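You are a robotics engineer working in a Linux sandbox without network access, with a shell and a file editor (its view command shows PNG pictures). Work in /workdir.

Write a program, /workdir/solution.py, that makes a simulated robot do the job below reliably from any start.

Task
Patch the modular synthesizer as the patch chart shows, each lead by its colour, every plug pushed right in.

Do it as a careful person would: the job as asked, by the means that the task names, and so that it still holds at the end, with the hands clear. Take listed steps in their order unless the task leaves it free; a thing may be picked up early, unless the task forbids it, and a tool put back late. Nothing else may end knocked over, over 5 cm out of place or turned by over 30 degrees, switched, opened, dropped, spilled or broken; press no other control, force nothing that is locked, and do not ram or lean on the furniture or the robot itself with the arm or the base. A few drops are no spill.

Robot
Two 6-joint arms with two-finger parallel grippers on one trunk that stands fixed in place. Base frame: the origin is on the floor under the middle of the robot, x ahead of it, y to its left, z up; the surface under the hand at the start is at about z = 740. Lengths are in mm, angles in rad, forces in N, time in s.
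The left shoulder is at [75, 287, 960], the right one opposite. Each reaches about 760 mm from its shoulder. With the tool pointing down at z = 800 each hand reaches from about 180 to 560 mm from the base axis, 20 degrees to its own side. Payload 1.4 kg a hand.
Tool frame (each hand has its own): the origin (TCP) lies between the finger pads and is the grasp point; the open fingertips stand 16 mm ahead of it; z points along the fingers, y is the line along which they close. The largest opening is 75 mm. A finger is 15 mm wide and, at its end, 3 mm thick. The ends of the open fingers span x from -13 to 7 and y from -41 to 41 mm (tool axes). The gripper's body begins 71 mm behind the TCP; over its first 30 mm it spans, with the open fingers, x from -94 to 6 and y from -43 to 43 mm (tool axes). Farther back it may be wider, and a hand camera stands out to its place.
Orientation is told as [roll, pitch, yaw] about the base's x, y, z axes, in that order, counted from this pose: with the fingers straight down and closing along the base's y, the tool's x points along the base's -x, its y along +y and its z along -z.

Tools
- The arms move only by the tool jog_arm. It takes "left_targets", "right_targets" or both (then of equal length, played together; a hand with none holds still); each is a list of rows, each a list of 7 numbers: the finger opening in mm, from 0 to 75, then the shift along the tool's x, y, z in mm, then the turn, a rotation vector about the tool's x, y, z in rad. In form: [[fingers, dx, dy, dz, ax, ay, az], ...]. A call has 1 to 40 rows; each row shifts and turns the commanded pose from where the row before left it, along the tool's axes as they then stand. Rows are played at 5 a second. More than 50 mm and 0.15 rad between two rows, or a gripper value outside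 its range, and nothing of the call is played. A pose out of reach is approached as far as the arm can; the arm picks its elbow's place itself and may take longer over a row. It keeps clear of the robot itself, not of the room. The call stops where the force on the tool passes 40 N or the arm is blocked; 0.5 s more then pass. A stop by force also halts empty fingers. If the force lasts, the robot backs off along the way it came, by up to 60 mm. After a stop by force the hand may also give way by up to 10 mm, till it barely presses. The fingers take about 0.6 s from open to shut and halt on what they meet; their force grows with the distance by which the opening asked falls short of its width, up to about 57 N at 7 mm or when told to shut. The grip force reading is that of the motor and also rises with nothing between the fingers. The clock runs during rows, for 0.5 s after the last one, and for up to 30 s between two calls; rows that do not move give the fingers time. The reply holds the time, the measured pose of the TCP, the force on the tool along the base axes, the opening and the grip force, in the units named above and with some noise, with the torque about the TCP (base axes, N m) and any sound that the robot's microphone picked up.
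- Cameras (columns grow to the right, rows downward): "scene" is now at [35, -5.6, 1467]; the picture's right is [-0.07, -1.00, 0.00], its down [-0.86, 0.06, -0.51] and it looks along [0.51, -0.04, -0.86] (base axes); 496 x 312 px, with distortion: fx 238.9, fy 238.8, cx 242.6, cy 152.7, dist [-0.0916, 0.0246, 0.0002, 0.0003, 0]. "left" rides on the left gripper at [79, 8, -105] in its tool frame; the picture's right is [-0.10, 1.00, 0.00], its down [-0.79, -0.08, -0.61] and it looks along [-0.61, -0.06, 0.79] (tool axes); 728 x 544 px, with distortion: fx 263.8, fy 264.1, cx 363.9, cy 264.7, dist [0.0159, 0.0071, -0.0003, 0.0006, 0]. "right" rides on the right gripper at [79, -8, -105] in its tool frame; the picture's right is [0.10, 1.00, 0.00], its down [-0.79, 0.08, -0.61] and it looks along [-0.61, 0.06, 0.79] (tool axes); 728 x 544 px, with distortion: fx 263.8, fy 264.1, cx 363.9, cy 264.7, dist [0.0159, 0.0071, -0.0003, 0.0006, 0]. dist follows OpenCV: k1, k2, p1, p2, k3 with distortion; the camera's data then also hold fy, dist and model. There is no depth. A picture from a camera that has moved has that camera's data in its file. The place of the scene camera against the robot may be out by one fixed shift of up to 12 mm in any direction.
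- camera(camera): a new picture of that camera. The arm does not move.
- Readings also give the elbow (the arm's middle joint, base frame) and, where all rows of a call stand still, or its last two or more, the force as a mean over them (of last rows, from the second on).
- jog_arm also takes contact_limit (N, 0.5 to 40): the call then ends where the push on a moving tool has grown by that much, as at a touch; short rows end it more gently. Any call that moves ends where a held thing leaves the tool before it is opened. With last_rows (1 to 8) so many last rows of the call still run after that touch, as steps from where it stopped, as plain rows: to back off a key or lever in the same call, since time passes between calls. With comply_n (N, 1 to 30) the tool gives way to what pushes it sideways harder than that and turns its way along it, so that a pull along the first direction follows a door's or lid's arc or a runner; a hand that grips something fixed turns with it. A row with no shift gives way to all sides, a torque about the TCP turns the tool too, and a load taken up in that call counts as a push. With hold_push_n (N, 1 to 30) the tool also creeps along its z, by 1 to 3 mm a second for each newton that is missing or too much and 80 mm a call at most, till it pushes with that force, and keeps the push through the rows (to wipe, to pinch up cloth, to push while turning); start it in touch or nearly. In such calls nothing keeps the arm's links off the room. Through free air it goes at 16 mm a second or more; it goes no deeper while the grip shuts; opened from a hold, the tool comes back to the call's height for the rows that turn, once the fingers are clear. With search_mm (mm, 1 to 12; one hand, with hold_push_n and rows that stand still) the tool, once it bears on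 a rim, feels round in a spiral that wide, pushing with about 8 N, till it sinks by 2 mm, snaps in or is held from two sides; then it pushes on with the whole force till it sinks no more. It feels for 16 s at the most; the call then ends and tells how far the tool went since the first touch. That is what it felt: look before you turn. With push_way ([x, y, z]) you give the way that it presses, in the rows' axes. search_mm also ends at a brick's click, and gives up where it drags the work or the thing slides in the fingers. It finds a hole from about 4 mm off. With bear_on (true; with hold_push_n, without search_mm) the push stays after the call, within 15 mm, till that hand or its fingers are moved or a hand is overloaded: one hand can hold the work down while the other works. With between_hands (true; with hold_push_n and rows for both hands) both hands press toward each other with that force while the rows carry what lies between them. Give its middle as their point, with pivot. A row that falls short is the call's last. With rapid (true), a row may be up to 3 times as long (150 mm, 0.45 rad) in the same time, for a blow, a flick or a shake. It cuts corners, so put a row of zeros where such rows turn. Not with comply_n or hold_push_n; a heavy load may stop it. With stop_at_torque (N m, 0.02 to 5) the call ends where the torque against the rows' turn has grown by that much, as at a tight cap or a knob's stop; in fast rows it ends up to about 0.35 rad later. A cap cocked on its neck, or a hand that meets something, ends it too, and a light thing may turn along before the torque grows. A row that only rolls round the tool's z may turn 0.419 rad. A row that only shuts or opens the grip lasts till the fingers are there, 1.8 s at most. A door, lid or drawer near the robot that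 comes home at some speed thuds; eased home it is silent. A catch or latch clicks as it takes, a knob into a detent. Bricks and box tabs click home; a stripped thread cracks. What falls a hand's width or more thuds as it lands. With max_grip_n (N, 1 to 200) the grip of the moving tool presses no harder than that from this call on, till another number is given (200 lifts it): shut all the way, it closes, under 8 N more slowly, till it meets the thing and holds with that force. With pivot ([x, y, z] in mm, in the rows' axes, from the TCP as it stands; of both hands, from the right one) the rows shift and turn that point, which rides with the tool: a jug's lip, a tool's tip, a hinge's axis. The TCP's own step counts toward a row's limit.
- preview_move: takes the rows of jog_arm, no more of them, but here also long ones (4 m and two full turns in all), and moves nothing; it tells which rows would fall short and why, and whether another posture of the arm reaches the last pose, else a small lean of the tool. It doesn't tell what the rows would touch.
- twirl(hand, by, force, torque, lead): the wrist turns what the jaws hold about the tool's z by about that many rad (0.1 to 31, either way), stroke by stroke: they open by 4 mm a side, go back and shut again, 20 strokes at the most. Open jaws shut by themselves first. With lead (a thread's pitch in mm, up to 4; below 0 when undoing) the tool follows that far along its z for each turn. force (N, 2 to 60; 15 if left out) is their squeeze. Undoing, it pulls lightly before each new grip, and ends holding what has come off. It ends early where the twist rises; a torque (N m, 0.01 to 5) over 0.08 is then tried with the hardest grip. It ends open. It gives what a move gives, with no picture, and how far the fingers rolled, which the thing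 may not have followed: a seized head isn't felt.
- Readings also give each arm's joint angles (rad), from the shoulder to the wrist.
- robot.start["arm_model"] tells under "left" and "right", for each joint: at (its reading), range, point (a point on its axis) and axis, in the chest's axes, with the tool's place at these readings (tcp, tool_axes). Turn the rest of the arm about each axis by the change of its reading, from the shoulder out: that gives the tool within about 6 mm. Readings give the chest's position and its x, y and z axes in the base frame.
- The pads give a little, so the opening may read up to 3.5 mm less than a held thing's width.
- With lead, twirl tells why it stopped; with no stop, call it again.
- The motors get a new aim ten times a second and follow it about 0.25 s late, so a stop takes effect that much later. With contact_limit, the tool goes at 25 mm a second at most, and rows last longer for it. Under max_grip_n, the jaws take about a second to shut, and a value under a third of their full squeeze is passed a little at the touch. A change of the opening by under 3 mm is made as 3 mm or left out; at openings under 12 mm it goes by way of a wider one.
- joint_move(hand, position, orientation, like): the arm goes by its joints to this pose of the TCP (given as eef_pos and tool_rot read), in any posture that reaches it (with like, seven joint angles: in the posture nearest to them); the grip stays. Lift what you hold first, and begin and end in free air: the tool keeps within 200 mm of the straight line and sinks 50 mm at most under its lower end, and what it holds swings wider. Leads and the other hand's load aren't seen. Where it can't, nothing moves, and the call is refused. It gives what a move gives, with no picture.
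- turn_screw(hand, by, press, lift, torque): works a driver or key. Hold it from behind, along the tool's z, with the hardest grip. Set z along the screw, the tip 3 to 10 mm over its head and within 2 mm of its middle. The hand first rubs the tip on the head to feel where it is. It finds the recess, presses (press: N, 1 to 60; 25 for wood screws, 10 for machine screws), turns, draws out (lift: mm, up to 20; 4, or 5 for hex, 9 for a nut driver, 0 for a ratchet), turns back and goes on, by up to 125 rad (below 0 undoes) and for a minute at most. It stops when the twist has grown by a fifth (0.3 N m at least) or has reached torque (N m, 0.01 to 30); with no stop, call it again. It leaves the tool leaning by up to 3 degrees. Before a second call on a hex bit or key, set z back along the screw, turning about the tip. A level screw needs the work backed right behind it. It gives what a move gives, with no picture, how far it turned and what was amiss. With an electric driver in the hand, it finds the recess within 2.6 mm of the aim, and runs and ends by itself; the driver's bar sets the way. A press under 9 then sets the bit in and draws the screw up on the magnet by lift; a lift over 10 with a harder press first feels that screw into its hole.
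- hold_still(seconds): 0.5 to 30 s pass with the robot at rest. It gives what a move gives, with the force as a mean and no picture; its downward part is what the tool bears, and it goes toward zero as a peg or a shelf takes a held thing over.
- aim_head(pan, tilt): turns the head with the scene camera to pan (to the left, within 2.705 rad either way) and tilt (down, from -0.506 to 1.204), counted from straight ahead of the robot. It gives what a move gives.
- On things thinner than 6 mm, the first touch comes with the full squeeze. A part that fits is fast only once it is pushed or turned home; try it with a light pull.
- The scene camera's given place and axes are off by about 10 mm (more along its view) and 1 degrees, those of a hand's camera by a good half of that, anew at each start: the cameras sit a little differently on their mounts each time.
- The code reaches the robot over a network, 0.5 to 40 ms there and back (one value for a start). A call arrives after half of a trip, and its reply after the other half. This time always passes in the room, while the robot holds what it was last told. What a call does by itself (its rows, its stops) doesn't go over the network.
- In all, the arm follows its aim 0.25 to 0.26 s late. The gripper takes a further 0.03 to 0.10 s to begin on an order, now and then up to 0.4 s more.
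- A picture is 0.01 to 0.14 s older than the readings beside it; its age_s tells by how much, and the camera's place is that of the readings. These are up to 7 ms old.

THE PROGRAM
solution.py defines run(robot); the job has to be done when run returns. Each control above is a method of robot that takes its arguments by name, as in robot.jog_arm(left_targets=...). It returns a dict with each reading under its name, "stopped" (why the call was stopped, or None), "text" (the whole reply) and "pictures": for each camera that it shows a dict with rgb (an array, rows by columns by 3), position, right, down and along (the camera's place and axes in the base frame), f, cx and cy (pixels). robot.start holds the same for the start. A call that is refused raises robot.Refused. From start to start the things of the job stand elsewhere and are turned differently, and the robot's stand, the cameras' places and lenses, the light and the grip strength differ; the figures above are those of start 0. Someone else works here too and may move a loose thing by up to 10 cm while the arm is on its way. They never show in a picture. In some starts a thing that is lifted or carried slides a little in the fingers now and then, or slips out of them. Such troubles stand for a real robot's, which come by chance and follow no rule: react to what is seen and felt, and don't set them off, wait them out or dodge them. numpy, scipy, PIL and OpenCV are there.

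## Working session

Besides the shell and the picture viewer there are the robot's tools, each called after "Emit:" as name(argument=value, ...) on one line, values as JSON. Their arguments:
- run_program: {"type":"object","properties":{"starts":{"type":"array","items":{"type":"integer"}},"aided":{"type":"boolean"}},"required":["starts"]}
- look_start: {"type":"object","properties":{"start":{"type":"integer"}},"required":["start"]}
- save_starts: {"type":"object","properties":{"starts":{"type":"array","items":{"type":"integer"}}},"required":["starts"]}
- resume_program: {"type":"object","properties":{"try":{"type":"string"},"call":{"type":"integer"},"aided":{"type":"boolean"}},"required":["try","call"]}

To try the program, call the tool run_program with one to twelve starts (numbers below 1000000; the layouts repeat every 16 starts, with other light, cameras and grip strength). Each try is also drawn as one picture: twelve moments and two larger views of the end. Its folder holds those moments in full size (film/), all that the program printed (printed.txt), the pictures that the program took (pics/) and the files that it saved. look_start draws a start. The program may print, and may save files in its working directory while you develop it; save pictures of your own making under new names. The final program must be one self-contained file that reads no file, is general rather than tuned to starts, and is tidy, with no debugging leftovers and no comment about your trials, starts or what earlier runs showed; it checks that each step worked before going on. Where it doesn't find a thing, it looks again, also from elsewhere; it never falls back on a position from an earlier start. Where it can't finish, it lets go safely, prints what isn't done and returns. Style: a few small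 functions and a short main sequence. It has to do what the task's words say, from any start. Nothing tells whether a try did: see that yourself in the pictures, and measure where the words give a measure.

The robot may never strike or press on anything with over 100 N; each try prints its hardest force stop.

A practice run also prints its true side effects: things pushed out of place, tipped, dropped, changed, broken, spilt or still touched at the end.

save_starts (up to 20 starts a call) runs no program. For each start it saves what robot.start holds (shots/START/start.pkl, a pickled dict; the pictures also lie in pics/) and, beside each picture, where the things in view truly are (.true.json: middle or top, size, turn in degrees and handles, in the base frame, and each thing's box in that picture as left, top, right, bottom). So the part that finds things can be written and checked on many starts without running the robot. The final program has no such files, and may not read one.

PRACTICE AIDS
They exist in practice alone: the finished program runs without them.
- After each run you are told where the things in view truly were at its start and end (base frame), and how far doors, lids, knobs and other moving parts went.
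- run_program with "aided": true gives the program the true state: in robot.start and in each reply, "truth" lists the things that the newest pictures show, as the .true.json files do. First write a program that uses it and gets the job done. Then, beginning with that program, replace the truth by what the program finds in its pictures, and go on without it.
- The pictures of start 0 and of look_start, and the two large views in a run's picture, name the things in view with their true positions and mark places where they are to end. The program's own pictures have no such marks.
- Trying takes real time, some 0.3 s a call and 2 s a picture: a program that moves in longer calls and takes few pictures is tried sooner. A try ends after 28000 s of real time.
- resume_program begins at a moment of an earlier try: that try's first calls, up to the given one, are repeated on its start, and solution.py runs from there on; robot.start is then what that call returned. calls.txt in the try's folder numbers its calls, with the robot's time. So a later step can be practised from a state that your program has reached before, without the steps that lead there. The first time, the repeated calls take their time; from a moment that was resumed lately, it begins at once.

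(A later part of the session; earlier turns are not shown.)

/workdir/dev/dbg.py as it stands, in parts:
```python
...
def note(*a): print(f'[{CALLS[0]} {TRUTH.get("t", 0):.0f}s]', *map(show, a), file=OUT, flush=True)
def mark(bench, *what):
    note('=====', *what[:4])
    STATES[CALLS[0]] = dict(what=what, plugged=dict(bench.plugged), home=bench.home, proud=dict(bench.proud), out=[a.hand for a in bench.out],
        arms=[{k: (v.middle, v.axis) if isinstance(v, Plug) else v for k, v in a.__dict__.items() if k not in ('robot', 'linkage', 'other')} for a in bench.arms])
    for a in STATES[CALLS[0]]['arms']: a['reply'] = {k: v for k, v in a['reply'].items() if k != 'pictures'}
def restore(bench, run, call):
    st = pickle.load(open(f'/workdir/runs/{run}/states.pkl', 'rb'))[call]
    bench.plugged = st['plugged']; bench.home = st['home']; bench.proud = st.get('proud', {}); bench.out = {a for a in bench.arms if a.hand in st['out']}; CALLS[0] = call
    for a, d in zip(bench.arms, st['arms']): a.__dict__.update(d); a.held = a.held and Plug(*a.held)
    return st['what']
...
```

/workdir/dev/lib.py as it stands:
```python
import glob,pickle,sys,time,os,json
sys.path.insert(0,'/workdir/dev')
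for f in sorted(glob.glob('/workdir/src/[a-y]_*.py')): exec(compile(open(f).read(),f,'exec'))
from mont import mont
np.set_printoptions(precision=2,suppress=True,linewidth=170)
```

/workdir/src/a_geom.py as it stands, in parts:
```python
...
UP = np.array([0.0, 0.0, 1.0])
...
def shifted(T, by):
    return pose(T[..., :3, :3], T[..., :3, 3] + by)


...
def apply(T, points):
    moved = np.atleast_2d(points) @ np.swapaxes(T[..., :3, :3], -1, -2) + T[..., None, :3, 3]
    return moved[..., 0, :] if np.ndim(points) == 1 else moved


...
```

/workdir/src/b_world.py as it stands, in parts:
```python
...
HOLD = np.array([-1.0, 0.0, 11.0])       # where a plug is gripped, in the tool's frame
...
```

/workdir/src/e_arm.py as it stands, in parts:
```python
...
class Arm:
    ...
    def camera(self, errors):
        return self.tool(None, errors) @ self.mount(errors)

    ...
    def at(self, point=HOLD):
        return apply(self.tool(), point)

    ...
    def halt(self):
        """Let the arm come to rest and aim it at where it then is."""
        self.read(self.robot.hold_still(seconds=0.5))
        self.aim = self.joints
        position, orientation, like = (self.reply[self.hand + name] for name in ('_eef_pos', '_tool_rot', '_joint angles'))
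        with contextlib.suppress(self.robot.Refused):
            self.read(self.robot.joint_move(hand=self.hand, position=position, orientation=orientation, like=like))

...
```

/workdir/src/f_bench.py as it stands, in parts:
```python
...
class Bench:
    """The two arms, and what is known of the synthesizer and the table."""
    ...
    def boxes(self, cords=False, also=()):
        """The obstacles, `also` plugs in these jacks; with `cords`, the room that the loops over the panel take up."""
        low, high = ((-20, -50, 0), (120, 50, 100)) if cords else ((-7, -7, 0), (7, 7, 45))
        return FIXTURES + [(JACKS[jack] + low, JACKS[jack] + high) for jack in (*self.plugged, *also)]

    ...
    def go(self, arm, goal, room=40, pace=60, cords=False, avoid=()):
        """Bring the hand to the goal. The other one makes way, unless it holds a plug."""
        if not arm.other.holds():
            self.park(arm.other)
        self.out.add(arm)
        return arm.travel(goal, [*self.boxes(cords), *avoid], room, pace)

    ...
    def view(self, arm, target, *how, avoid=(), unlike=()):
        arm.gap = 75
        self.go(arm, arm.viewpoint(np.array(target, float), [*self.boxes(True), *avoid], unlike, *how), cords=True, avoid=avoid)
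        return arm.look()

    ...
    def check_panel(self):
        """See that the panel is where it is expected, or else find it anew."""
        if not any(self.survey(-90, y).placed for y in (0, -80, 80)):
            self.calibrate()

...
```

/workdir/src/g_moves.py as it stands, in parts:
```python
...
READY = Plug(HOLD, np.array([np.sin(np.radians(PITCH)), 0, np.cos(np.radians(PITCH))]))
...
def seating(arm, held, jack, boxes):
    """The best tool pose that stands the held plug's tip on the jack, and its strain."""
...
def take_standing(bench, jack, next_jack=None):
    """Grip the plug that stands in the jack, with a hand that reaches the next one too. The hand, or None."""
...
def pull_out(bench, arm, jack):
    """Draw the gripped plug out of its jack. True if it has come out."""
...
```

```bash
cd /workdir; awk -F'[][ ]' '$2>=232 && $2<=420' runs/048_start94/notes.txt | cut -c1-260
```

```text
[232 738s] ===== second yellow
[236 754s]   look#47 r (125, 166, 0) [-0.2 -0.1 -0.   0.5 -0.8 -0.3] 1 
[236 754s]       true [-4.   0.3 -0.9] tilt 1 est 1
[236 754s] held P([ 3.1 -0.4 9.1] [91 -1 41] [67]) strain 0.0
[246 769s]   trail [-6.5 -2.  -0.8] [-1.7 -1.3 -0.4] [ 0.6 -0.4 -0.2] [ 4.5 -0.5  0.1] [ 8.  -1.2 -0.5] [11.3 -0.1 -0.2]
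[248 774s]   look#48 r (123, 169, 0) [-0.1  0.  -0.1  0.1 -1.  -1.4] 4 
[248 774s]       true [-5.   0.6 -0.9] tilt 3 est 1
[248 774s] held P([ 4.1 -1.3 9.5] [91 -2 41] [63]) strain 0.0
[257 789s]   trail [-10.1  -3.   -1.3] [-6.  -3.2 -1.3] [-1.6 -2.  -1.3] [ 2.1 -1.4 -1.2] [ 3.2  1.1 -4.6]
[262 797s]   STOP ['r'] ['stopped in row 20 (right hand): the arm was blocked; the commanded pose is now the measured one'] [ 90 -25 190 119 157   1] [ 90 128  83 -10 161   9]
[262 797s]    ['heard: snap']
[262 797s] push [  3.2   0.4 -13.2] 0.0
[265 806s]   look#49 r (142, 181, 0) [-0.2 -0.  -0.1  0.3 -1.1 -1.2] 3 
[265 806s] standing? 9 [ 0.  -0.5  0.7] [0.7]
[266 810s] ===== patch yellow
[270 824s]   look#50 l (175, 176, 6) [ 0.  -0.2  0.6 -0.8 -0.4 -0.5] 5 
[273 833s]   look#51 l (101, 135, 0) [ 0.2 -0.2 -0.3 -0.7  0.5 -0.5] 3 
[278 845s] down P([ 3.8 -0.5 9.3] [87 0 50] []) gap 9.7
[279 847s]    ['heard: pop']
[279 847s] pull 4 [1.3 0.7 0.3]
[282 857s]   look#52 l (128, 165, 0) [-0.4  0.  -0.9 -0.4 -1.1 -0.2] 12 
[282 857s]       true [0.9 0.3 0.1] tilt 7 est 7
[282 857s] held P([ 4. -3.5 9.1] [87 -2 49] [71]) strain 5.1
[290 890s]   trail [-22.7 -33.   -2.5] [-22.9 -29.1  -4.1]
[291 896s] push [-19.6 -36.7  -1.9] -0.0
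[293 902s]   look#53 l (113, 147, 1) [-0.6 -0.1 -0.7  1.3 -5.7  0.2] 7 SLID
[293 902s]       true [ 0.4 -0.6  0.8] tilt 9 est 8
[293 902s] held P([ 3.4 -1.1 9.1] [87 0 50] [77]) strain 5.0
[300 932s]   trail [-24.  -32.6  -2.6] [-23.5 -28.8  -4.3]
[301 938s] push [-19.9 -37.1  -1.7] -0.0
[303 944s]   look#54 l (105, 142, 1) [-0.7 -0.2 -0.2  0.9 -2.8  0.4] 15 
[303 944s]       true [-0.1  0.6  0.9] tilt 11 est 9
[303 944s] held P([ 3.4 -2.7 9.2] [87 0 49] [76]) strain 5.0
[310 976s]   trail [-23.3 -33.2  -2.4] [-23.1 -29.3  -3.9]
[311 982s] push [-12.6 -35.9  -3.7] -0.0
[313 988s]   look#55 l (103, 139, 1) [-0.7 -0.1 -0.1  0.7 -2.8  0.5] 14 
[313 988s]       true [-2.4 -0.3  0.8] tilt 26 est 9
[313 988s] held P([ 2.3 -3.  8.5] [87 -1 49] [67]) strain 5.0
[322 1025s]    ['heard: pop']
[324 1027s]   trail [-24.4 -16.7 -15.1] [-22.5 -16.4 -14.9] [-22.5 -16.1 -15. ] [-10.9   8.4 -16.1] [ -1.5  24.6 -15.6] [  1.9  24.7 -17.9]
[329 1034s]   STOP ['l'] ["left hand out of reach, approached as far as the arm can: row 12 (row 12: the arm would meet the robot's body; short by 3.0 mm and"] [ -5  14 270 -13  68 -95] [-91 -25 189 121 156   0]
[329 1034s] push [ -1.   21.3 -18.6] 0.0
[334 1042s]   STOP ['l'] ["left hand out of reach, approached as far as the arm can: row 18 (row 18: the arm would meet the robot's body; short by 6.0 mm and"] [ -15   22  278  -32   50 -106] [-91 -25 189 121 156   0]
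[334 1042s] push [  0.5  21.2 -17. ] 5.2
[335 1048s] push [ -1.7  26.  -18.2] 9.2
[340 1055s]   STOP ['l'] ["left hand out of reach, approached as far as the arm can: row 14 (row 14: the arm would meet the robot's body; short by 6.0 mm and"] [  0  10 267  -2  78 -94] [-91 -25 189 121 156   0]
[340 1055s] push [ -8.8  26.8 -19.7] -4.0
[342 1060s]   look#56 l (58, 91, 0) [-0.1  0.1  1.   0.3  1.4  0.6] 14 
[342 1060s]       true [-7.  -2.9 -0.5] tilt 50 est 1
[342 1060s] held P([-2.2 1.5 6.8] [87 -7 49] [48]) strain 5.1
[352 1081s]   trail [-18.2   0.9 -10.4] [-9.   2.2 -8.8] [-4.4  1.7 -8.7] [-1.7  0.3 -8.8] [-1.  -0.  -9.1] [  0.3   0.2 -10.6]
[353 1086s] push [ -3.8   0.4 -15.2] 0.0
[354 1092s] push [ -4.2   1.  -15.1] 5.2
[359 1096s]   STOP ['l'] ['stopped in row 4 (left hand): the force on the tool passed its limit at 40 N (the readings are from after the stop); the commanded'] [ -29   44  258  -14   27 -112] [-91 -25 189 121 156   0]
[359 1096s] push [ -2.4   0.1 -10.7] 9.2
[360 1103s] push [ -5.5  -0.2 -15.1] -4.0
[362 1107s]   look#57 l (60, 111, 0) [-0.1 -0.1  0.4  0.5  0.2 -0.1] 2 
[362 1107s]       true [-8.1 -2.8  5.6] tilt 59 est 2
[362 1107s] held P([ 1.8 -0.4 8.6] [87 -3 50] [38]) strain 5.0
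[372 1124s]   trail [-15.    5.9  -7.3] [-7.2  7.6 -5. ] [-2.1  5.7 -4.7] [ 2.2  3.8 -4.5] [ 6.9  2.2 -5. ] [12.8  1.1 -4.3]
[374 1129s]   look#58 l (59, 106, 1) [-0.1 -0.1  0.5  1.8  0.7 -0.3] 7 
[374 1129s]       true [-9.2 -3.2  8.9] tilt 59 est 1
[374 1129s] held P([ 5.1 0.1 11.2] [87 -6 50] [39]) strain 5.0
[383 1147s]   trail [-24.1   2.7  -8.4] [-14.5   2.6  -4.8] [-10.5   1.8  -4.9] [-6.   0.3 -3.9] [-1.5  0.9 -3.6] [ 1.9  0.9 -4. ]
[385 1150s]   look#59 l (65, 108, 1) [ 0.1 -0.1  0.4  0.1  0.5 -0.7] 2 
[385 1150s]       true [-8.7 -3.2  9. ] tilt 59 est 2
[385 1150s] held P([ 5.4 -0.5 10.4] [86 -9 49] [43]) strain 5.0
[395 1168s]   trail [-15.8  -1.2  -9.5] [-8.2 -0.8 -5.8] [-1.7 -1.7 -5.9] [ 3.2 -0.8 -5.7] [ 8.3 -2.1 -6.6] [12.3 -2.7 -7.2]
[397 1172s]   look#60 l (65, 109, 2) [-0.1 -0.1  0.3  0.6  0.5 -0.1] 2 
[397 1172s]       true [-8.9 -3.2  6.3] tilt 60 est 5
[397 1172s] held P([ 2.6 -0.3 9.1] [87 0 50] [40]) strain 5.0
[405 1187s]   trail [-16.5   7.6  -8.3] [-6.7  7.8 -4.8] [-1.7  7.3 -4.9] [ 2.8  6.5 -5.1] [ 7.1  4.1 -5.1] [12.3  3.3 -5.4]
[411 1213s]   look#61 l (102, 127, 3) [ 0.4 -0.1  0.  -1.3 -0.6 -0.3] 5 
[411 1213s]       true [-6.9  5.8  9.9] tilt 60 est 4
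[411 1213s] held P([ 7.2 -2.5 10.9] [87 -7 49] [19]) strain 1.0
```

```bash
cd /workdir; cat dev/w.py; cat dev/v.py; cat runs/048_start94/printed.txt | tail -40 | cut -c1-250
```

```text
# usage: w.py run cols idx... whole pictures (upside-up as taken)
exec(open('/workdir/dev/lib.py').read()); exec(open('/workdir/dev/logs.py').read())
a=sys.argv; L=load(a[1]); ims=[]
for i in a[3:]:
    im=view_of(L[int(i)]).rgb[::-1,::-1].copy(); cv2.putText(im,i,(4,20),0,0.7,(255,255,0),2); ims.append(im)
sheet('a.png',ims,int(a[2]))
# usage: v.py run x y z size k idx...
exec(open('/workdir/dev/lib.py').read()); exec(open('/workdir/dev/logs.py').read())
a=sys.argv; L=load(a[1]); c=[float(x) for x in a[2:5]]; size,k=int(a[5]),int(a[6])
ims=[]
for i in a[7:]:
    im=closeup(L[int(i)],c,[],size,k,1.2)[::-1,::-1].copy(); cv2.putText(im,i,(4,16),0,0.6,(255,255,0),2); ims.append(im)
sheet('a.png',ims,min(len(ims),1500//(size*k)))
The red lead is plugged in.
The yellow lead is NOT plugged in as the chart shows.
The blue lead is plugged in.
The pink lead is plugged in.
The green lead is plugged in.
real s 9792 cpu 988
```

```bash
cd /workdir; python3 dev/w.py 048_start94 3 49 50 51 52 53 55 2>&1 | tail -3; sed -n 275,300p runs/048_start94/calls.txt | cut -c1-200
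```

```text
275 837.4 s jog_arm
276 841.5 s jog_arm
277 843.1 s jog_arm
278 844.8 s jog_arm
279 847.3 s jog_arm
280 850.7 s jog_arm
281 857.2 s jog_arm
282 857.3 s camera
283 862.8 s jog_arm
284 867.5 s jog_arm
285 872.1 s jog_arm
286 877.4 s jog_arm
287 882.8 s jog_arm
288 888.1 s jog_arm
289 889.2 s jog_arm
290 890.4 s jog_arm
291 895.9 s jog_arm
292 901.8 s jog_arm
293 901.9 s camera
294 909.3 s jog_arm
295 914.8 s jog_arm
296 920.2 s jog_arm
297 925.3 s jog_arm
298 930.2 s jog_arm
299 931.4 s jog_arm
300 932.5 s jog_arm
```

View /workdir/v/a.png

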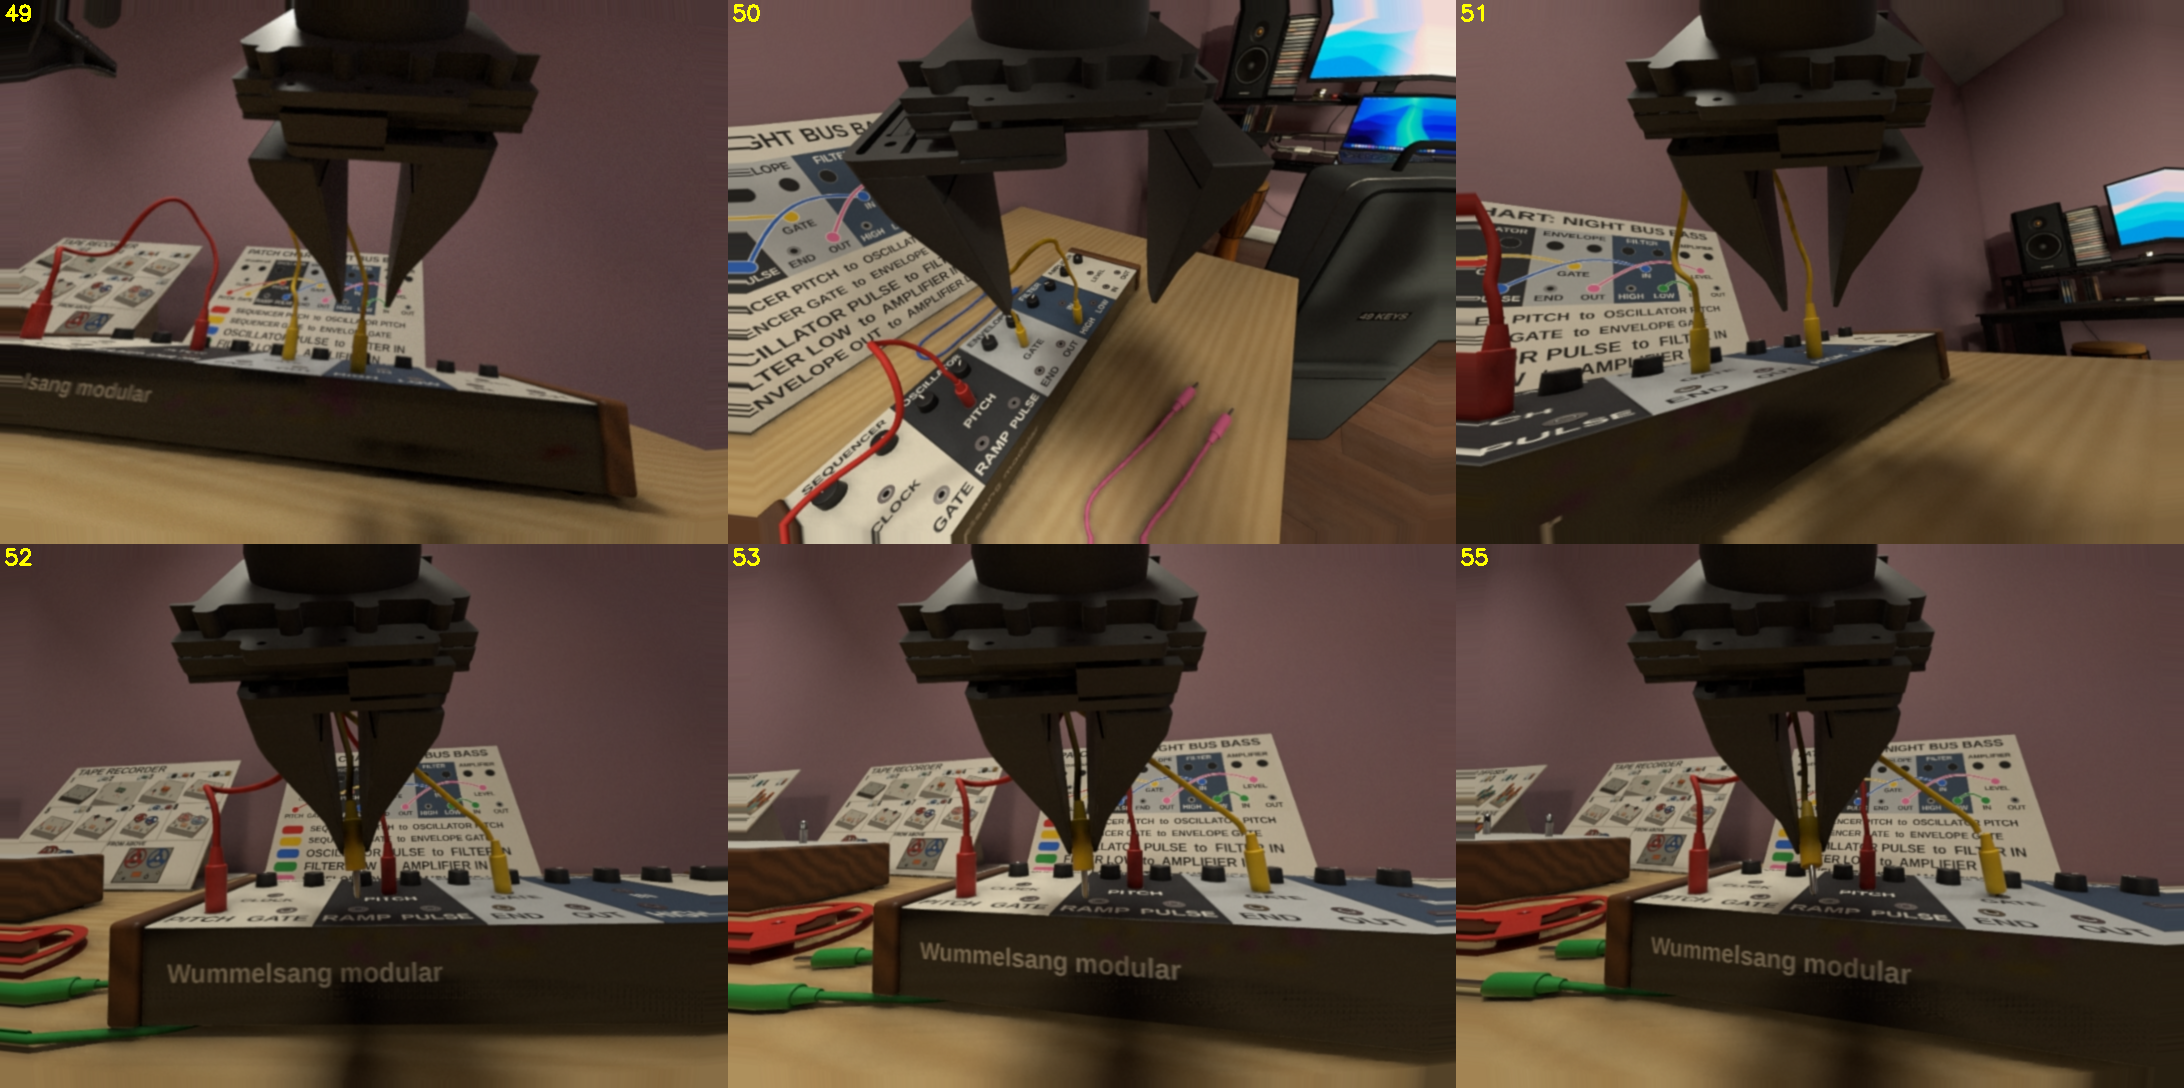

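```bash
cd /workdir; awk -F'[][ ]' '$2>=1040 && $2<=1062' runs/048_start94/notes.txt | cut -c1-330; grep -n "plan " runs/048_start94/notes.txt | cut -c1-100 | head -12; cat dev/m55.py; awk -F'[][ ]' '$2>=495 && $2<=566' runs/048_start94/notes.txt | cut -c1-230
```

```text
[1042 3081s] down P([ 3.3 -0.4 9. ] [87 0 50] [14 14 85]) gap 9.9
[1042 3081s] ===== plug_in yellow
[1044 3094s] plan 18.6 [('left', 1), ('right', 6)]
[1049 3102s]   STOP ['l', 'r'] ['left hand out of reach, approached as far as the arm can: row 21 (row 21: the arm would meet the other arm; short by 8.0 mm and 0.'] [-42   8 202  93 103 -90] [ 84  57 156   4 150   0]
[1054 3107s]   STOP ['r'] ['right hand out of reach, approached as far as the arm can: row 2 (row 2: the arm would meet the other arm; short by 7.0 mm and 0.0'] [-42   8 202  93 103 -90] [ 85  59 154   4 150   0]
[1060 3115s]   STOP ['r'] ['right hand out of reach, approached as far as the arm can: row 5 (row 5: the arm would meet the other arm; short by 25.0 mm and 0.'] [-42   8 202  93 103 -90] [ 82  69 154   6 159   3]
51:[86 267s] plan 15.8 [('left', 5), ('right', 9)]
128:[218 698s] plan 14.3 [('left', 8), ('right', 9)]
333:[654 1858s] plan 13.9 [('left', 11), ('right', 10)]
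402:[775 2232s] plan 13.9 [('left', 7), ('right', 10)]
499:[922 2702s] plan 2.5 [('right', 12), ('left', 10)]
580:[1044 3094s] plan 18.6 [('left', 1), ('right', 6)]
598:[1084 3202s] plan 18.5 [('left', 1), ('right', 6)]
627:[1138 3379s] plan 18.5 [('left', 1), ('right', 6)]
647:[1181 3504s] plan 18.5 [('left', 1), ('right', 6)]
713:[1292 3828s] plan 18.4 [('left', 1), ('right', 6)]
734:[1338 3964s] plan 18.4 [('left', 1), ('right', 6)]
752:[1378 4071s] plan 18.4 [('left', 1), ('right', 6)]
exec(open('/workdir/dev/lib.py').read()); exec(open('/workdir/dev/logs.py').read())
class R: start=pickle.load(open('/workdir/shots/0/start.pkl','rb'))
def note(*a): pass
def state(run,call):
    b=Bench(R); st=pickle.load(open(f'/workdir/runs/{run}/states.pkl','rb'))[call]
    b.plugged=st['plugged']; b.home=st['home']; b.proud=st['proud']
    for a,d in zip(b.arms,st['arms']): a.__dict__.update(d); a.held=a.held and Plug(*a.held)
    return b
if __name__=='__main__':
  b=state('046_start62',391); arm=b.arms[0]; del b.plugged[12]; print(b.plugged, arm.panel()[:3,3])
  for m,ax in (([8.7,-2.3,9.1],[87,-3,50]),([8,-1.2,10.4],[86,-3,50]),([7.1,-1.1,9.9],[87,-1,49]),([3,0,10],[87,0,50]),(READY.middle,READY.axis)):
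    held=Plug(np.array(m,float),unit(np.array(ax,float))); ahead,across,axis=hand_axes(held); H=np.radians(np.arange(-120,121,6))
    P=shifted(pose(euler('Z',H)@[ahead,-across,-axis],JACKS[4],held.along(PIN)),(SLEEVE-PIN)*UP)
    s=arm.strain(P,22,b.boxes())+5*(arm.solve(P)[:,4]-np.pi/2)**2+H**4*2
    print(m,'overhang',overhang(held).round(1))
    for i in np.argsort(s)[:3]: print('   head',round(np.degrees(H[i])),'strain',s[i].round(1),'slack',arm.slack(P[i]).round(2),'room',arm.room(P[i]).round(),'clear',clearance(P[i],22,b.boxes()).round(1),arm.solve(P[i]))
[500 1371s]   trail [-26.5   0.6 -16.6] [-13.4  -2.9 -11.6] [-6.2 -4.4 -8.4] [ -2.2  -4.9 -10.2]
[501 1376s] push [-10.5  -3.2 -19.9] -0.0
[503 1380s]   look#69 l (100, 121, 3) [ 0.4 -0.  -0.2 -0.9 -0.6 -0.4] 4 
[503 1380s]       true [-7.4  6.3 10.3] tilt 65 est 1
[503 1380s] held P([ 6.9 -2.8 10.9] [87 -6 49] [15]) strain 1.0
[513 1398s]   trail [-28.2   9.  -19.3] [-15.6   5.6 -13.8] [ -9.3   3.4 -12.7] [ -4.    3.1 -12. ] [  0.3   3.7 -11.4] [  4.2   4.6 -11.9]
[519 1424s] ===== patch yellow
[521 1427s]   look#70 l (174, 176, 7) [ 0.  -0.2  0.6 -0.3 -0.3 -0.4] 5 
[524 1437s]   look#71 l (124, 166, 0) [-0.1  0.1 -0.4  0.6 -0.7  0.1] 3 
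[529 1449s] down P([ 1.5 -0.6 8.7] [86 0 50] []) gap 0.0
[531 1456s] ===== patch yellow
[533 1461s]   look#72 l (174, 175, 7) [ 0.  -0.2  0.1 -1.2 -0.4 -0.6] 1 
[536 1470s]   look#73 l (121, 166, 0) [-0.2  0.1 -0.3  0.4  0.1  0.3] 2 
[541 1483s] down P([ 2.3 -0.  9. ] [87 0 50] []) gap 0.0
[543 1490s] ===== patch yellow
[545 1495s]   look#74 l (174, 175, 7) [ 0.  -0.3  0.2 -0.8 -0.8 -0.2] 2 
[548 1504s]   look#75 l (123, 168, 0) [-0.1  0.1 -0.3  0.6  0.1  0.3] 2 
[553 1516s] down P([ 2.1 -0.4 8.3] [86 0 50] []) gap 0.0
[555 1523s] ===== patch yellow
[557 1528s]   look#76 l (174, 175, 7) [ 0.  -0.2  0.2 -1.  -0.3 -0.6] 2 
[560 1537s]   look#77 l (124, 166, 0) [-0.1  0.1 -0.3  0.5  0.3  0.3] 2 
[565 1549s] down P([ 2.6 -0.5 8. ] [87 0 50] []) gap 0.0
```

```bash
cd /workdir; cat dev/build.sh; cat > dev/x7.py <<'EOF'

def run(robot):
    bench = Bench(robot)
    restore(bench, '048_start94', 266)
    robot.aim_head(pan=0.75, tilt=0.95)
    bench.check_panel()
    def shot(name):
        cv2.imwrite(f'{name}.png', robot.camera(camera='scene')['pictures']['scene']['rgb'][..., ::-1])
    shot('s0')
    arm = take_standing(bench, 9, 1)
    shot('s1')
    pull_out(bench, arm, 9)
    shot('s2')
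    goal = seating(arm, arm.held, 1, bench.boxes())[0]
    bench.go(arm, shifted(goal, 20 * UP), 12, 20)
    note('off', arm.at() - apply(shifted(goal, 20 * UP), HOLD), arm.reply['left_wrist_force'])
    shot('s3')
    mark(bench, 'snag')
    for i, (turn, slant) in enumerate(((0, 50), (-40, 40))):
        bench.view(arm.other, arm.at() + (0, -30, 70), turn, slant, 260)
EOF
dev/build.sh dev/x7.py dev/dbg.py
```

```text
#!/bin/bash
cd /workdir; cat src/[a-y]_*.py "$@" > solution.py
```

Emit:
resume_program(try="048_start94", call=266, aided=true)

```text
start 94: the program ran to its end; ended at 875 s after 26 calls; force stops 0; side effects: sy yellow lead b is still touched; sy red lead is still touched; sy yellow lead is still touched; picture: runs/049_start94/film.png
truly, at the start (base frame, mm): red patch lead middle [565.0, 161.0, 743.0]; red plug middle [609.0, 74.0, 745.0], turned -165.0 degrees; red plug middle [568.0, 64.0, 745.0], turned -167.0 degrees; yellow patch lead middle [351.0, 203.0, 747.0]; yellow plug middle [255.0, 221.0, 745.0], turned 64.0 degrees; yellow plug middle [273.0, 259.0, 746.0], turned 64.0 degrees; blue patch lead middle [586.0, 431.0, 743.0]; blue plug middle [671.0, 385.0, 745.0], turned -131.0 degrees; blue plug middle [644.0, 353.0, 745.0], turned -131.0 degrees; green patch lead middle [326.0, 420.0, 743.0]; green plug middle [232.0, 441.0, 745.0], turned 62.0 degrees; green plug middle [249.0, 479.0, 745.0], turned 66.0 degrees; pink patch lead middle [342.0, 223.0, 743.0]; pink plug middle [407.0, 151.0, 745.0], turned -150.0 degrees; pink plug middle [371.0, 130.0, 745.0], turned -150.0 degrees; reel nut middle [117.0, 484.0, 748.0], turned -45.0 degrees
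truly, at the end (base frame, mm): red patch lead middle [356.0, 402.0, 869.0]; red plug middle [425.0, 377.0, 801.0], turned -175.0 degrees; yellow patch lead middle [406.0, 379.0, 853.0]; yellow plug middle [486.0, 325.0, 801.0], turned -174.0 degrees; yellow plug middle [359.0, 382.0, 834.0], turned -133.0 degrees; blue patch lead middle [586.0, 431.0, 743.0]; blue plug middle [671.0, 385.0, 745.0], turned -131.0 degrees; blue plug middle [644.0, 353.0, 745.0], turned -131.0 degrees; green patch lead middle [326.0, 420.0, 743.0]; green plug middle [232.0, 441.0, 745.0], turned 62.0 degrees; green plug middle [249.0, 479.0, 745.0], turned 66.0 degrees; pink patch lead middle [342.0, 224.0, 743.0]; pink plug middle [407.0, 151.0, 746.0], turned -150.0 degrees; pink plug middle [371.0, 130.0, 746.0], turned -150.0 degrees; modular synthesizer middle [487.0, 326.0, 770.0], turned -40.0 degrees; full reel middle [191.0, 572.0, 746.0], turned -45.0 degrees
real s 65 cpu 4
```

```bash
cd /workdir; cat runs/049_start94/notes.txt | cut -c1-200; ls runs/049_start94 runs/049_start94/pics | tail -40; python3 - <<'EOF'
import cv2,numpy as np,glob
d='/workdir/runs/049_start94/'
ims=[cv2.resize(cv2.imread(d+f's{i}.png')[40:260,100:400],None,fx=2.4,fy=2.4,interpolation=cv2.INTER_CUBIC) for i in range(4)]
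R=[cv2.resize(cv2.imread(f)[::-1,::-1],ims[0].shape[1::-1]) for f in sorted(glob.glob(d+'pics/*right.png'))[-2:]]
cv2.imwrite('/workdir/v/a.png',np.vstack([np.hstack(ims[:2]),np.hstack(ims[2:]),np.hstack(R)]))
EOF
```

```text
[271 825s]   look#0 l (174, 176, 6) [ 0.  -0.2  0.6 -1.  -0.2 -0.4] 4 
[275 834s]   look#1 l (101, 135, 0) [ 0.2 -0.3 -0.3 -0.5  0.3 -0.5] 3 
[281 848s] down P([ 3.2 -0.2 8.7] [87 0 50] []) gap 9.5
[283 850s] pull 4 [ 2.  -0.5 -5.9]
[284 853s]    ['heard: pop']
[284 853s] pull 7 [ 3.7 -1.6  0.7]
[287 862s] off [ 0.9 -5.3 -1.6] [-0.1, 0.6, -0.6]
[288 862s] ===== snag
[290 871s]   look#2 r (151, 167, 3) [-0.2  0.2  0.1 -3.8  2.7 -0.5] 12 
[292 874s]   look#3 r (125, 141, 1) [-0.1  0.  -0.2 -1.4  1.4  0.4] 2 
runs/049_start94:
calls.txt
film
film.png
log.pkl
notes.txt
pics
printed.txt
s0.png
s1.png
s2.png
s3.png
solution.py
states.pkl

runs/049_start94/pics:
320_left.json
320_left.png
321_scene.json
321_scene.png
324_left.json
324_left.png
331_scene.json
331_scene.png
335_scene.json
335_scene.png
337_scene.json
337_scene.png
339_right.json
339_right.png
341_right.json
341_right.png
```

View /workdir/v/a.png

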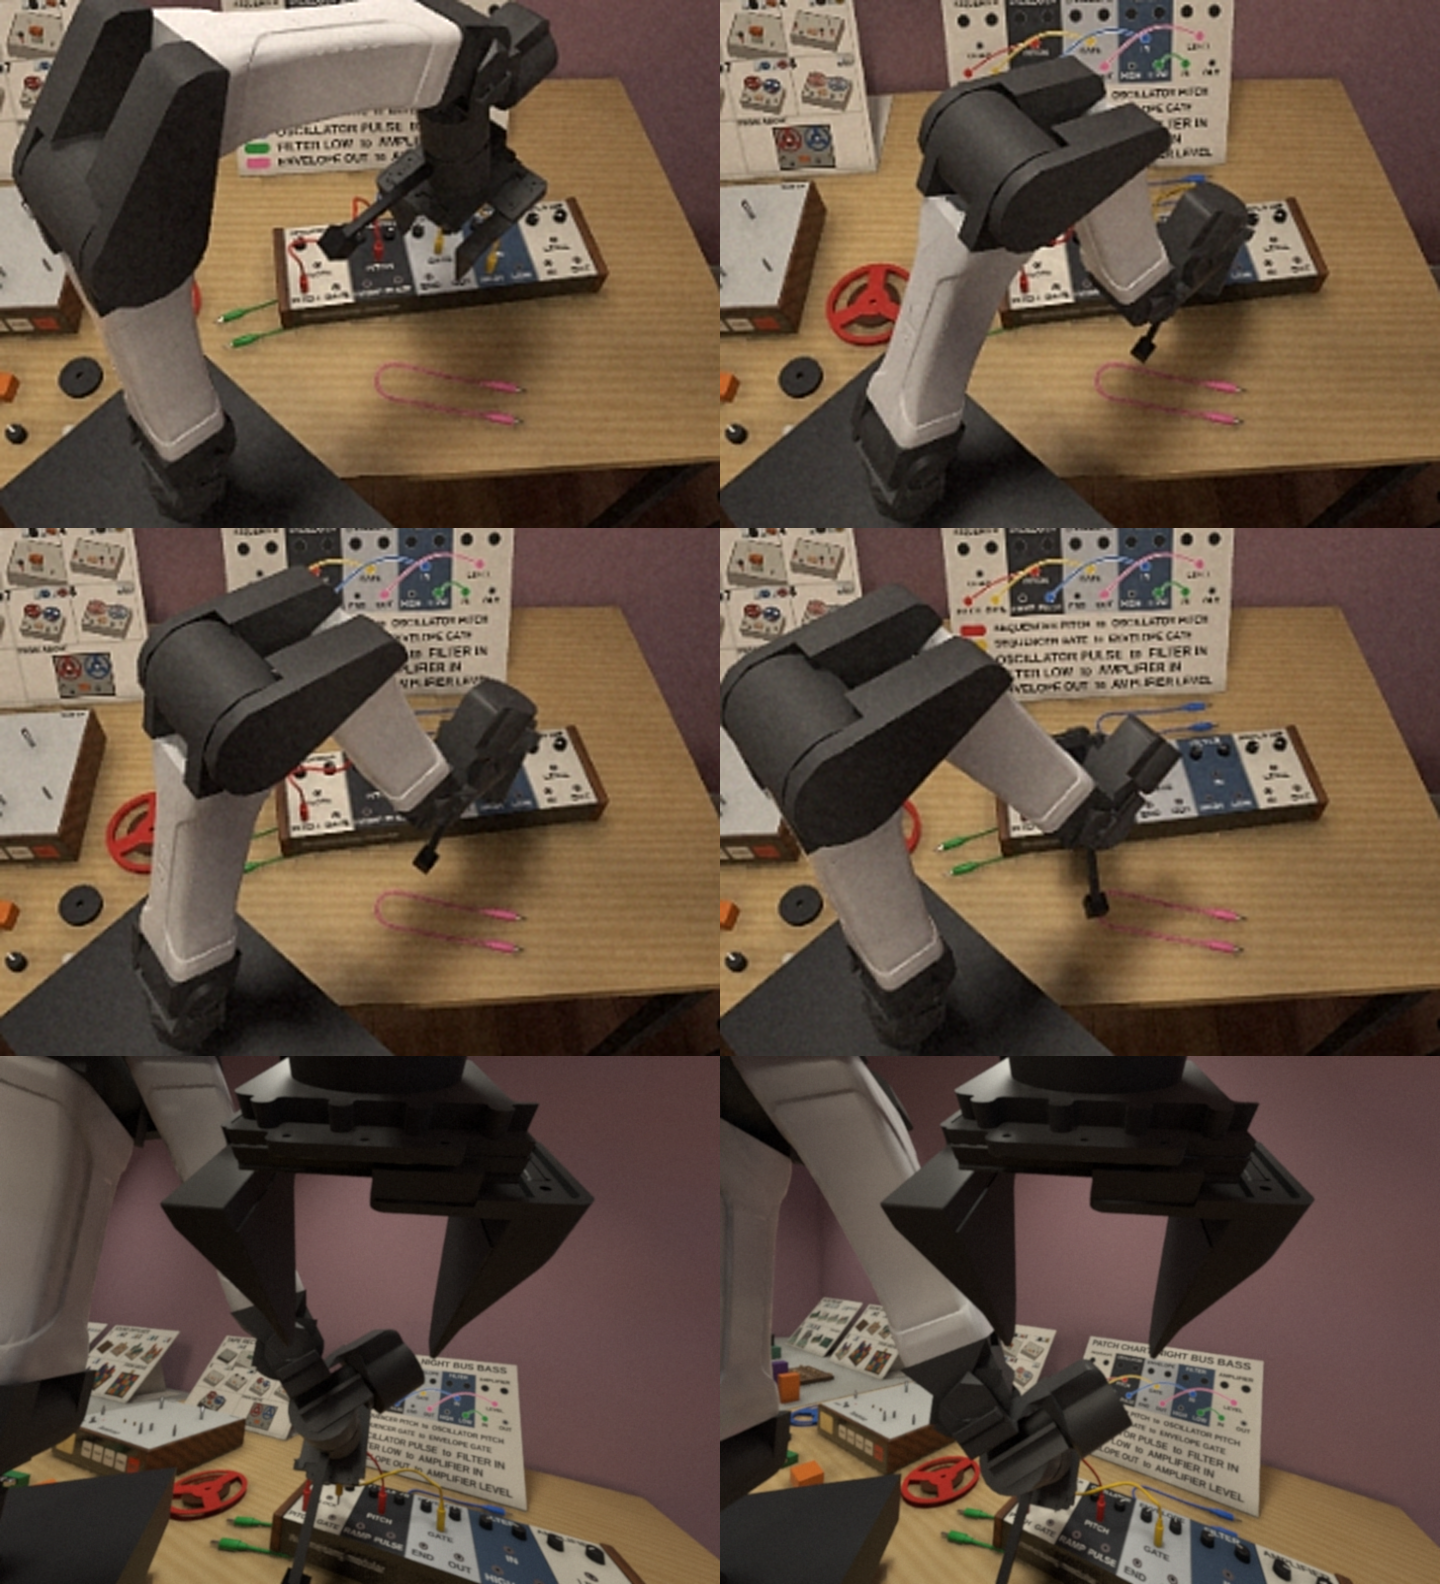

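```bash
cd /workdir; cat > dev/x7.py <<'EOF'

def run(robot):
    reply = robot.start
    bench = Bench(robot)
    restore(bench, '048_start94', 266)
    arm = bench.arms[0]; arm.gap = 0; arm.held = READY; del bench.plugged[9]; bench.out = {arm}
    for a in bench.arms: a.halt()
    note('at', arm.at(), arm.other.at())
    for i, (dy, turn, slant, far) in enumerate(((-30, 0, 50, 260), (-60, -60, 70, 220), (-30, -70, 50, 200), (-30, -100, 60, 200))):
        bench.view(arm.other, arm.at() + (20, dy, 80), turn, slant, far)
EOF
dev/build.sh dev/x7.py dev/dbg.py
```

```text
(no output)
```

Emit:
resume_program(try="048_start94", call=282, aided=true)

```text
start 94: the program ran to its end; ended at 910 s after 42 calls; force stops 0; side effects: sy yellow lead b is still touched; sy yellow lead is still touched; picture: runs/050_start94/film.png
truly, at the start (base frame, mm): red patch lead middle [565.0, 161.0, 743.0]; red plug middle [609.0, 74.0, 745.0], turned -165.0 degrees; red plug middle [568.0, 64.0, 745.0], turned -167.0 degrees; yellow patch lead middle [351.0, 203.0, 747.0]; yellow plug middle [255.0, 221.0, 745.0], turned 64.0 degrees; yellow plug middle [273.0, 259.0, 746.0], turned 64.0 degrees; blue patch lead middle [586.0, 431.0, 743.0]; blue plug middle [671.0, 385.0, 745.0], turned -131.0 degrees; blue plug middle [644.0, 353.0, 745.0], turned -131.0 degrees; green patch lead middle [326.0, 420.0, 743.0]; green plug middle [232.0, 441.0, 745.0], turned 62.0 degrees; green plug middle [249.0, 479.0, 745.0], turned 66.0 degrees; pink patch lead middle [342.0, 223.0, 743.0]; pink plug middle [407.0, 151.0, 745.0], turned -150.0 degrees; pink plug middle [371.0, 130.0, 745.0], turned -150.0 degrees; reel nut middle [117.0, 484.0, 748.0], turned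 -45.0 degrees
truly, at the end (base frame, mm): red patch lead middle [376.0, 396.0, 873.0]; red plug middle [425.0, 377.0, 801.0], turned -175.0 degrees; red plug middle [324.0, 412.0, 801.0], turned 158.0 degrees; yellow patch lead middle [404.0, 352.0, 886.0]; yellow plug middle [485.0, 325.0, 802.0], turned -173.0 degrees; yellow plug middle [382.0, 338.0, 820.0], turned -143.0 degrees; blue patch lead middle [586.0, 431.0, 743.0]; blue plug middle [671.0, 385.0, 745.0], turned -131.0 degrees; blue plug middle [644.0, 353.0, 745.0], turned -131.0 degrees; green patch lead middle [326.0, 420.0, 743.0]; green plug middle [232.0, 441.0, 745.0], turned 62.0 degrees; green plug middle [249.0, 479.0, 745.0], turned 66.0 degrees; pink patch lead middle [342.0, 224.0, 743.0]; pink plug middle [407.0, 151.0, 746.0], turned -150.0 degrees; pink plug middle [371.0, 130.0, 746.0], turned -150.0 degrees; modular synthesizer middle [487.0, 326.0, 770.0], turned -40.0 degrees
real s 67 cpu 4
```

```bash
cd /workdir; cat runs/050_start94/notes.txt | cut -c1-200; python3 dev/w.py 050_start94 2 0 1 2 3; ls runs/050_start94/film
```

```text
[270 861s] at [-50.4  97.5  36.1] [-800.8 -314.7  217.6]
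[272 869s]   look#0 r (134, 173, 4) [-0.1  0.1 -0.3 -3.1  2.   0.1] 5 
[274 875s]   look#1 r (46, 71, 0) UNPLACED
[279 883s]   STOP ['r'] ['right hand out of reach, approached as far as the arm can: row 15 (row 15: the arm would meet the other arm; short by 8.0 mm and 0'] [-16   8 260 -14  84 -80] [117  24 181  -
[285 891s]   STOP ['r'] ['right hand out of reach, approached as far as the arm can: row 9 (row 9: the arm would meet the other arm; short by 5.0 mm and 0.0'] [-16   8 260 -14  85 -80] [117  25 181  -
[287 893s]   look#2 r (0, 0, 0) UNPLACED
[289 898s] NOTE refused:joint_move it found no way there; nothing moved
[291 900s]   STOP ['r'] ['right hand out of reach, approached as far as the arm can: row 16 (row 16: the arm would meet the other arm; short by 8.0 mm and 0'] [-17   8 260 -15  86 -80] [151  32 155  2
[293 902s] NOTE refused:joint_move it found no way there; nothing moved
[294 903s] NOTE refused:joint_move it found no way there; nothing moved
[294 903s]   STOP ['r'] ['right hand out of reach, approached as far as the arm can: row 1 (row 1: the arm would meet the other arm; short by 8.0 mm and 0.0'] [-17   8 260 -15  86 -80] [151  32 155  2
[298 907s] NOTE refused:joint_move it found no way there; nothing moved
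[298 907s]   STOP ['r'] ['right hand out of reach, approached as far as the arm can: row 1 (row 1: the arm would meet the other arm; short by 6.0 mm and 0.0'] [-16   8 260 -15  86 -80] [151  34 154  2
[302 910s] NOTE refused:joint_move it found no way there; nothing moved
[302 910s]   STOP ['r'] ['right hand out of reach, approached as far as the arm can: row 1 (row 1: the arm would meet the other arm; short by 8.0 mm and 0.0'] [-17   8 260 -15  86 -80] [151  34 154  2
[303 910s]   look#3 r (17, 17, 0) UNPLACED
00_806s.png
01_806s.png
02_851s.png
03_851s.png
04_851s.png
05_851s.png
06_897s.png
07_897s.png
08_897s.png
09_897s.png
10_910s.png
11_910s.png
```

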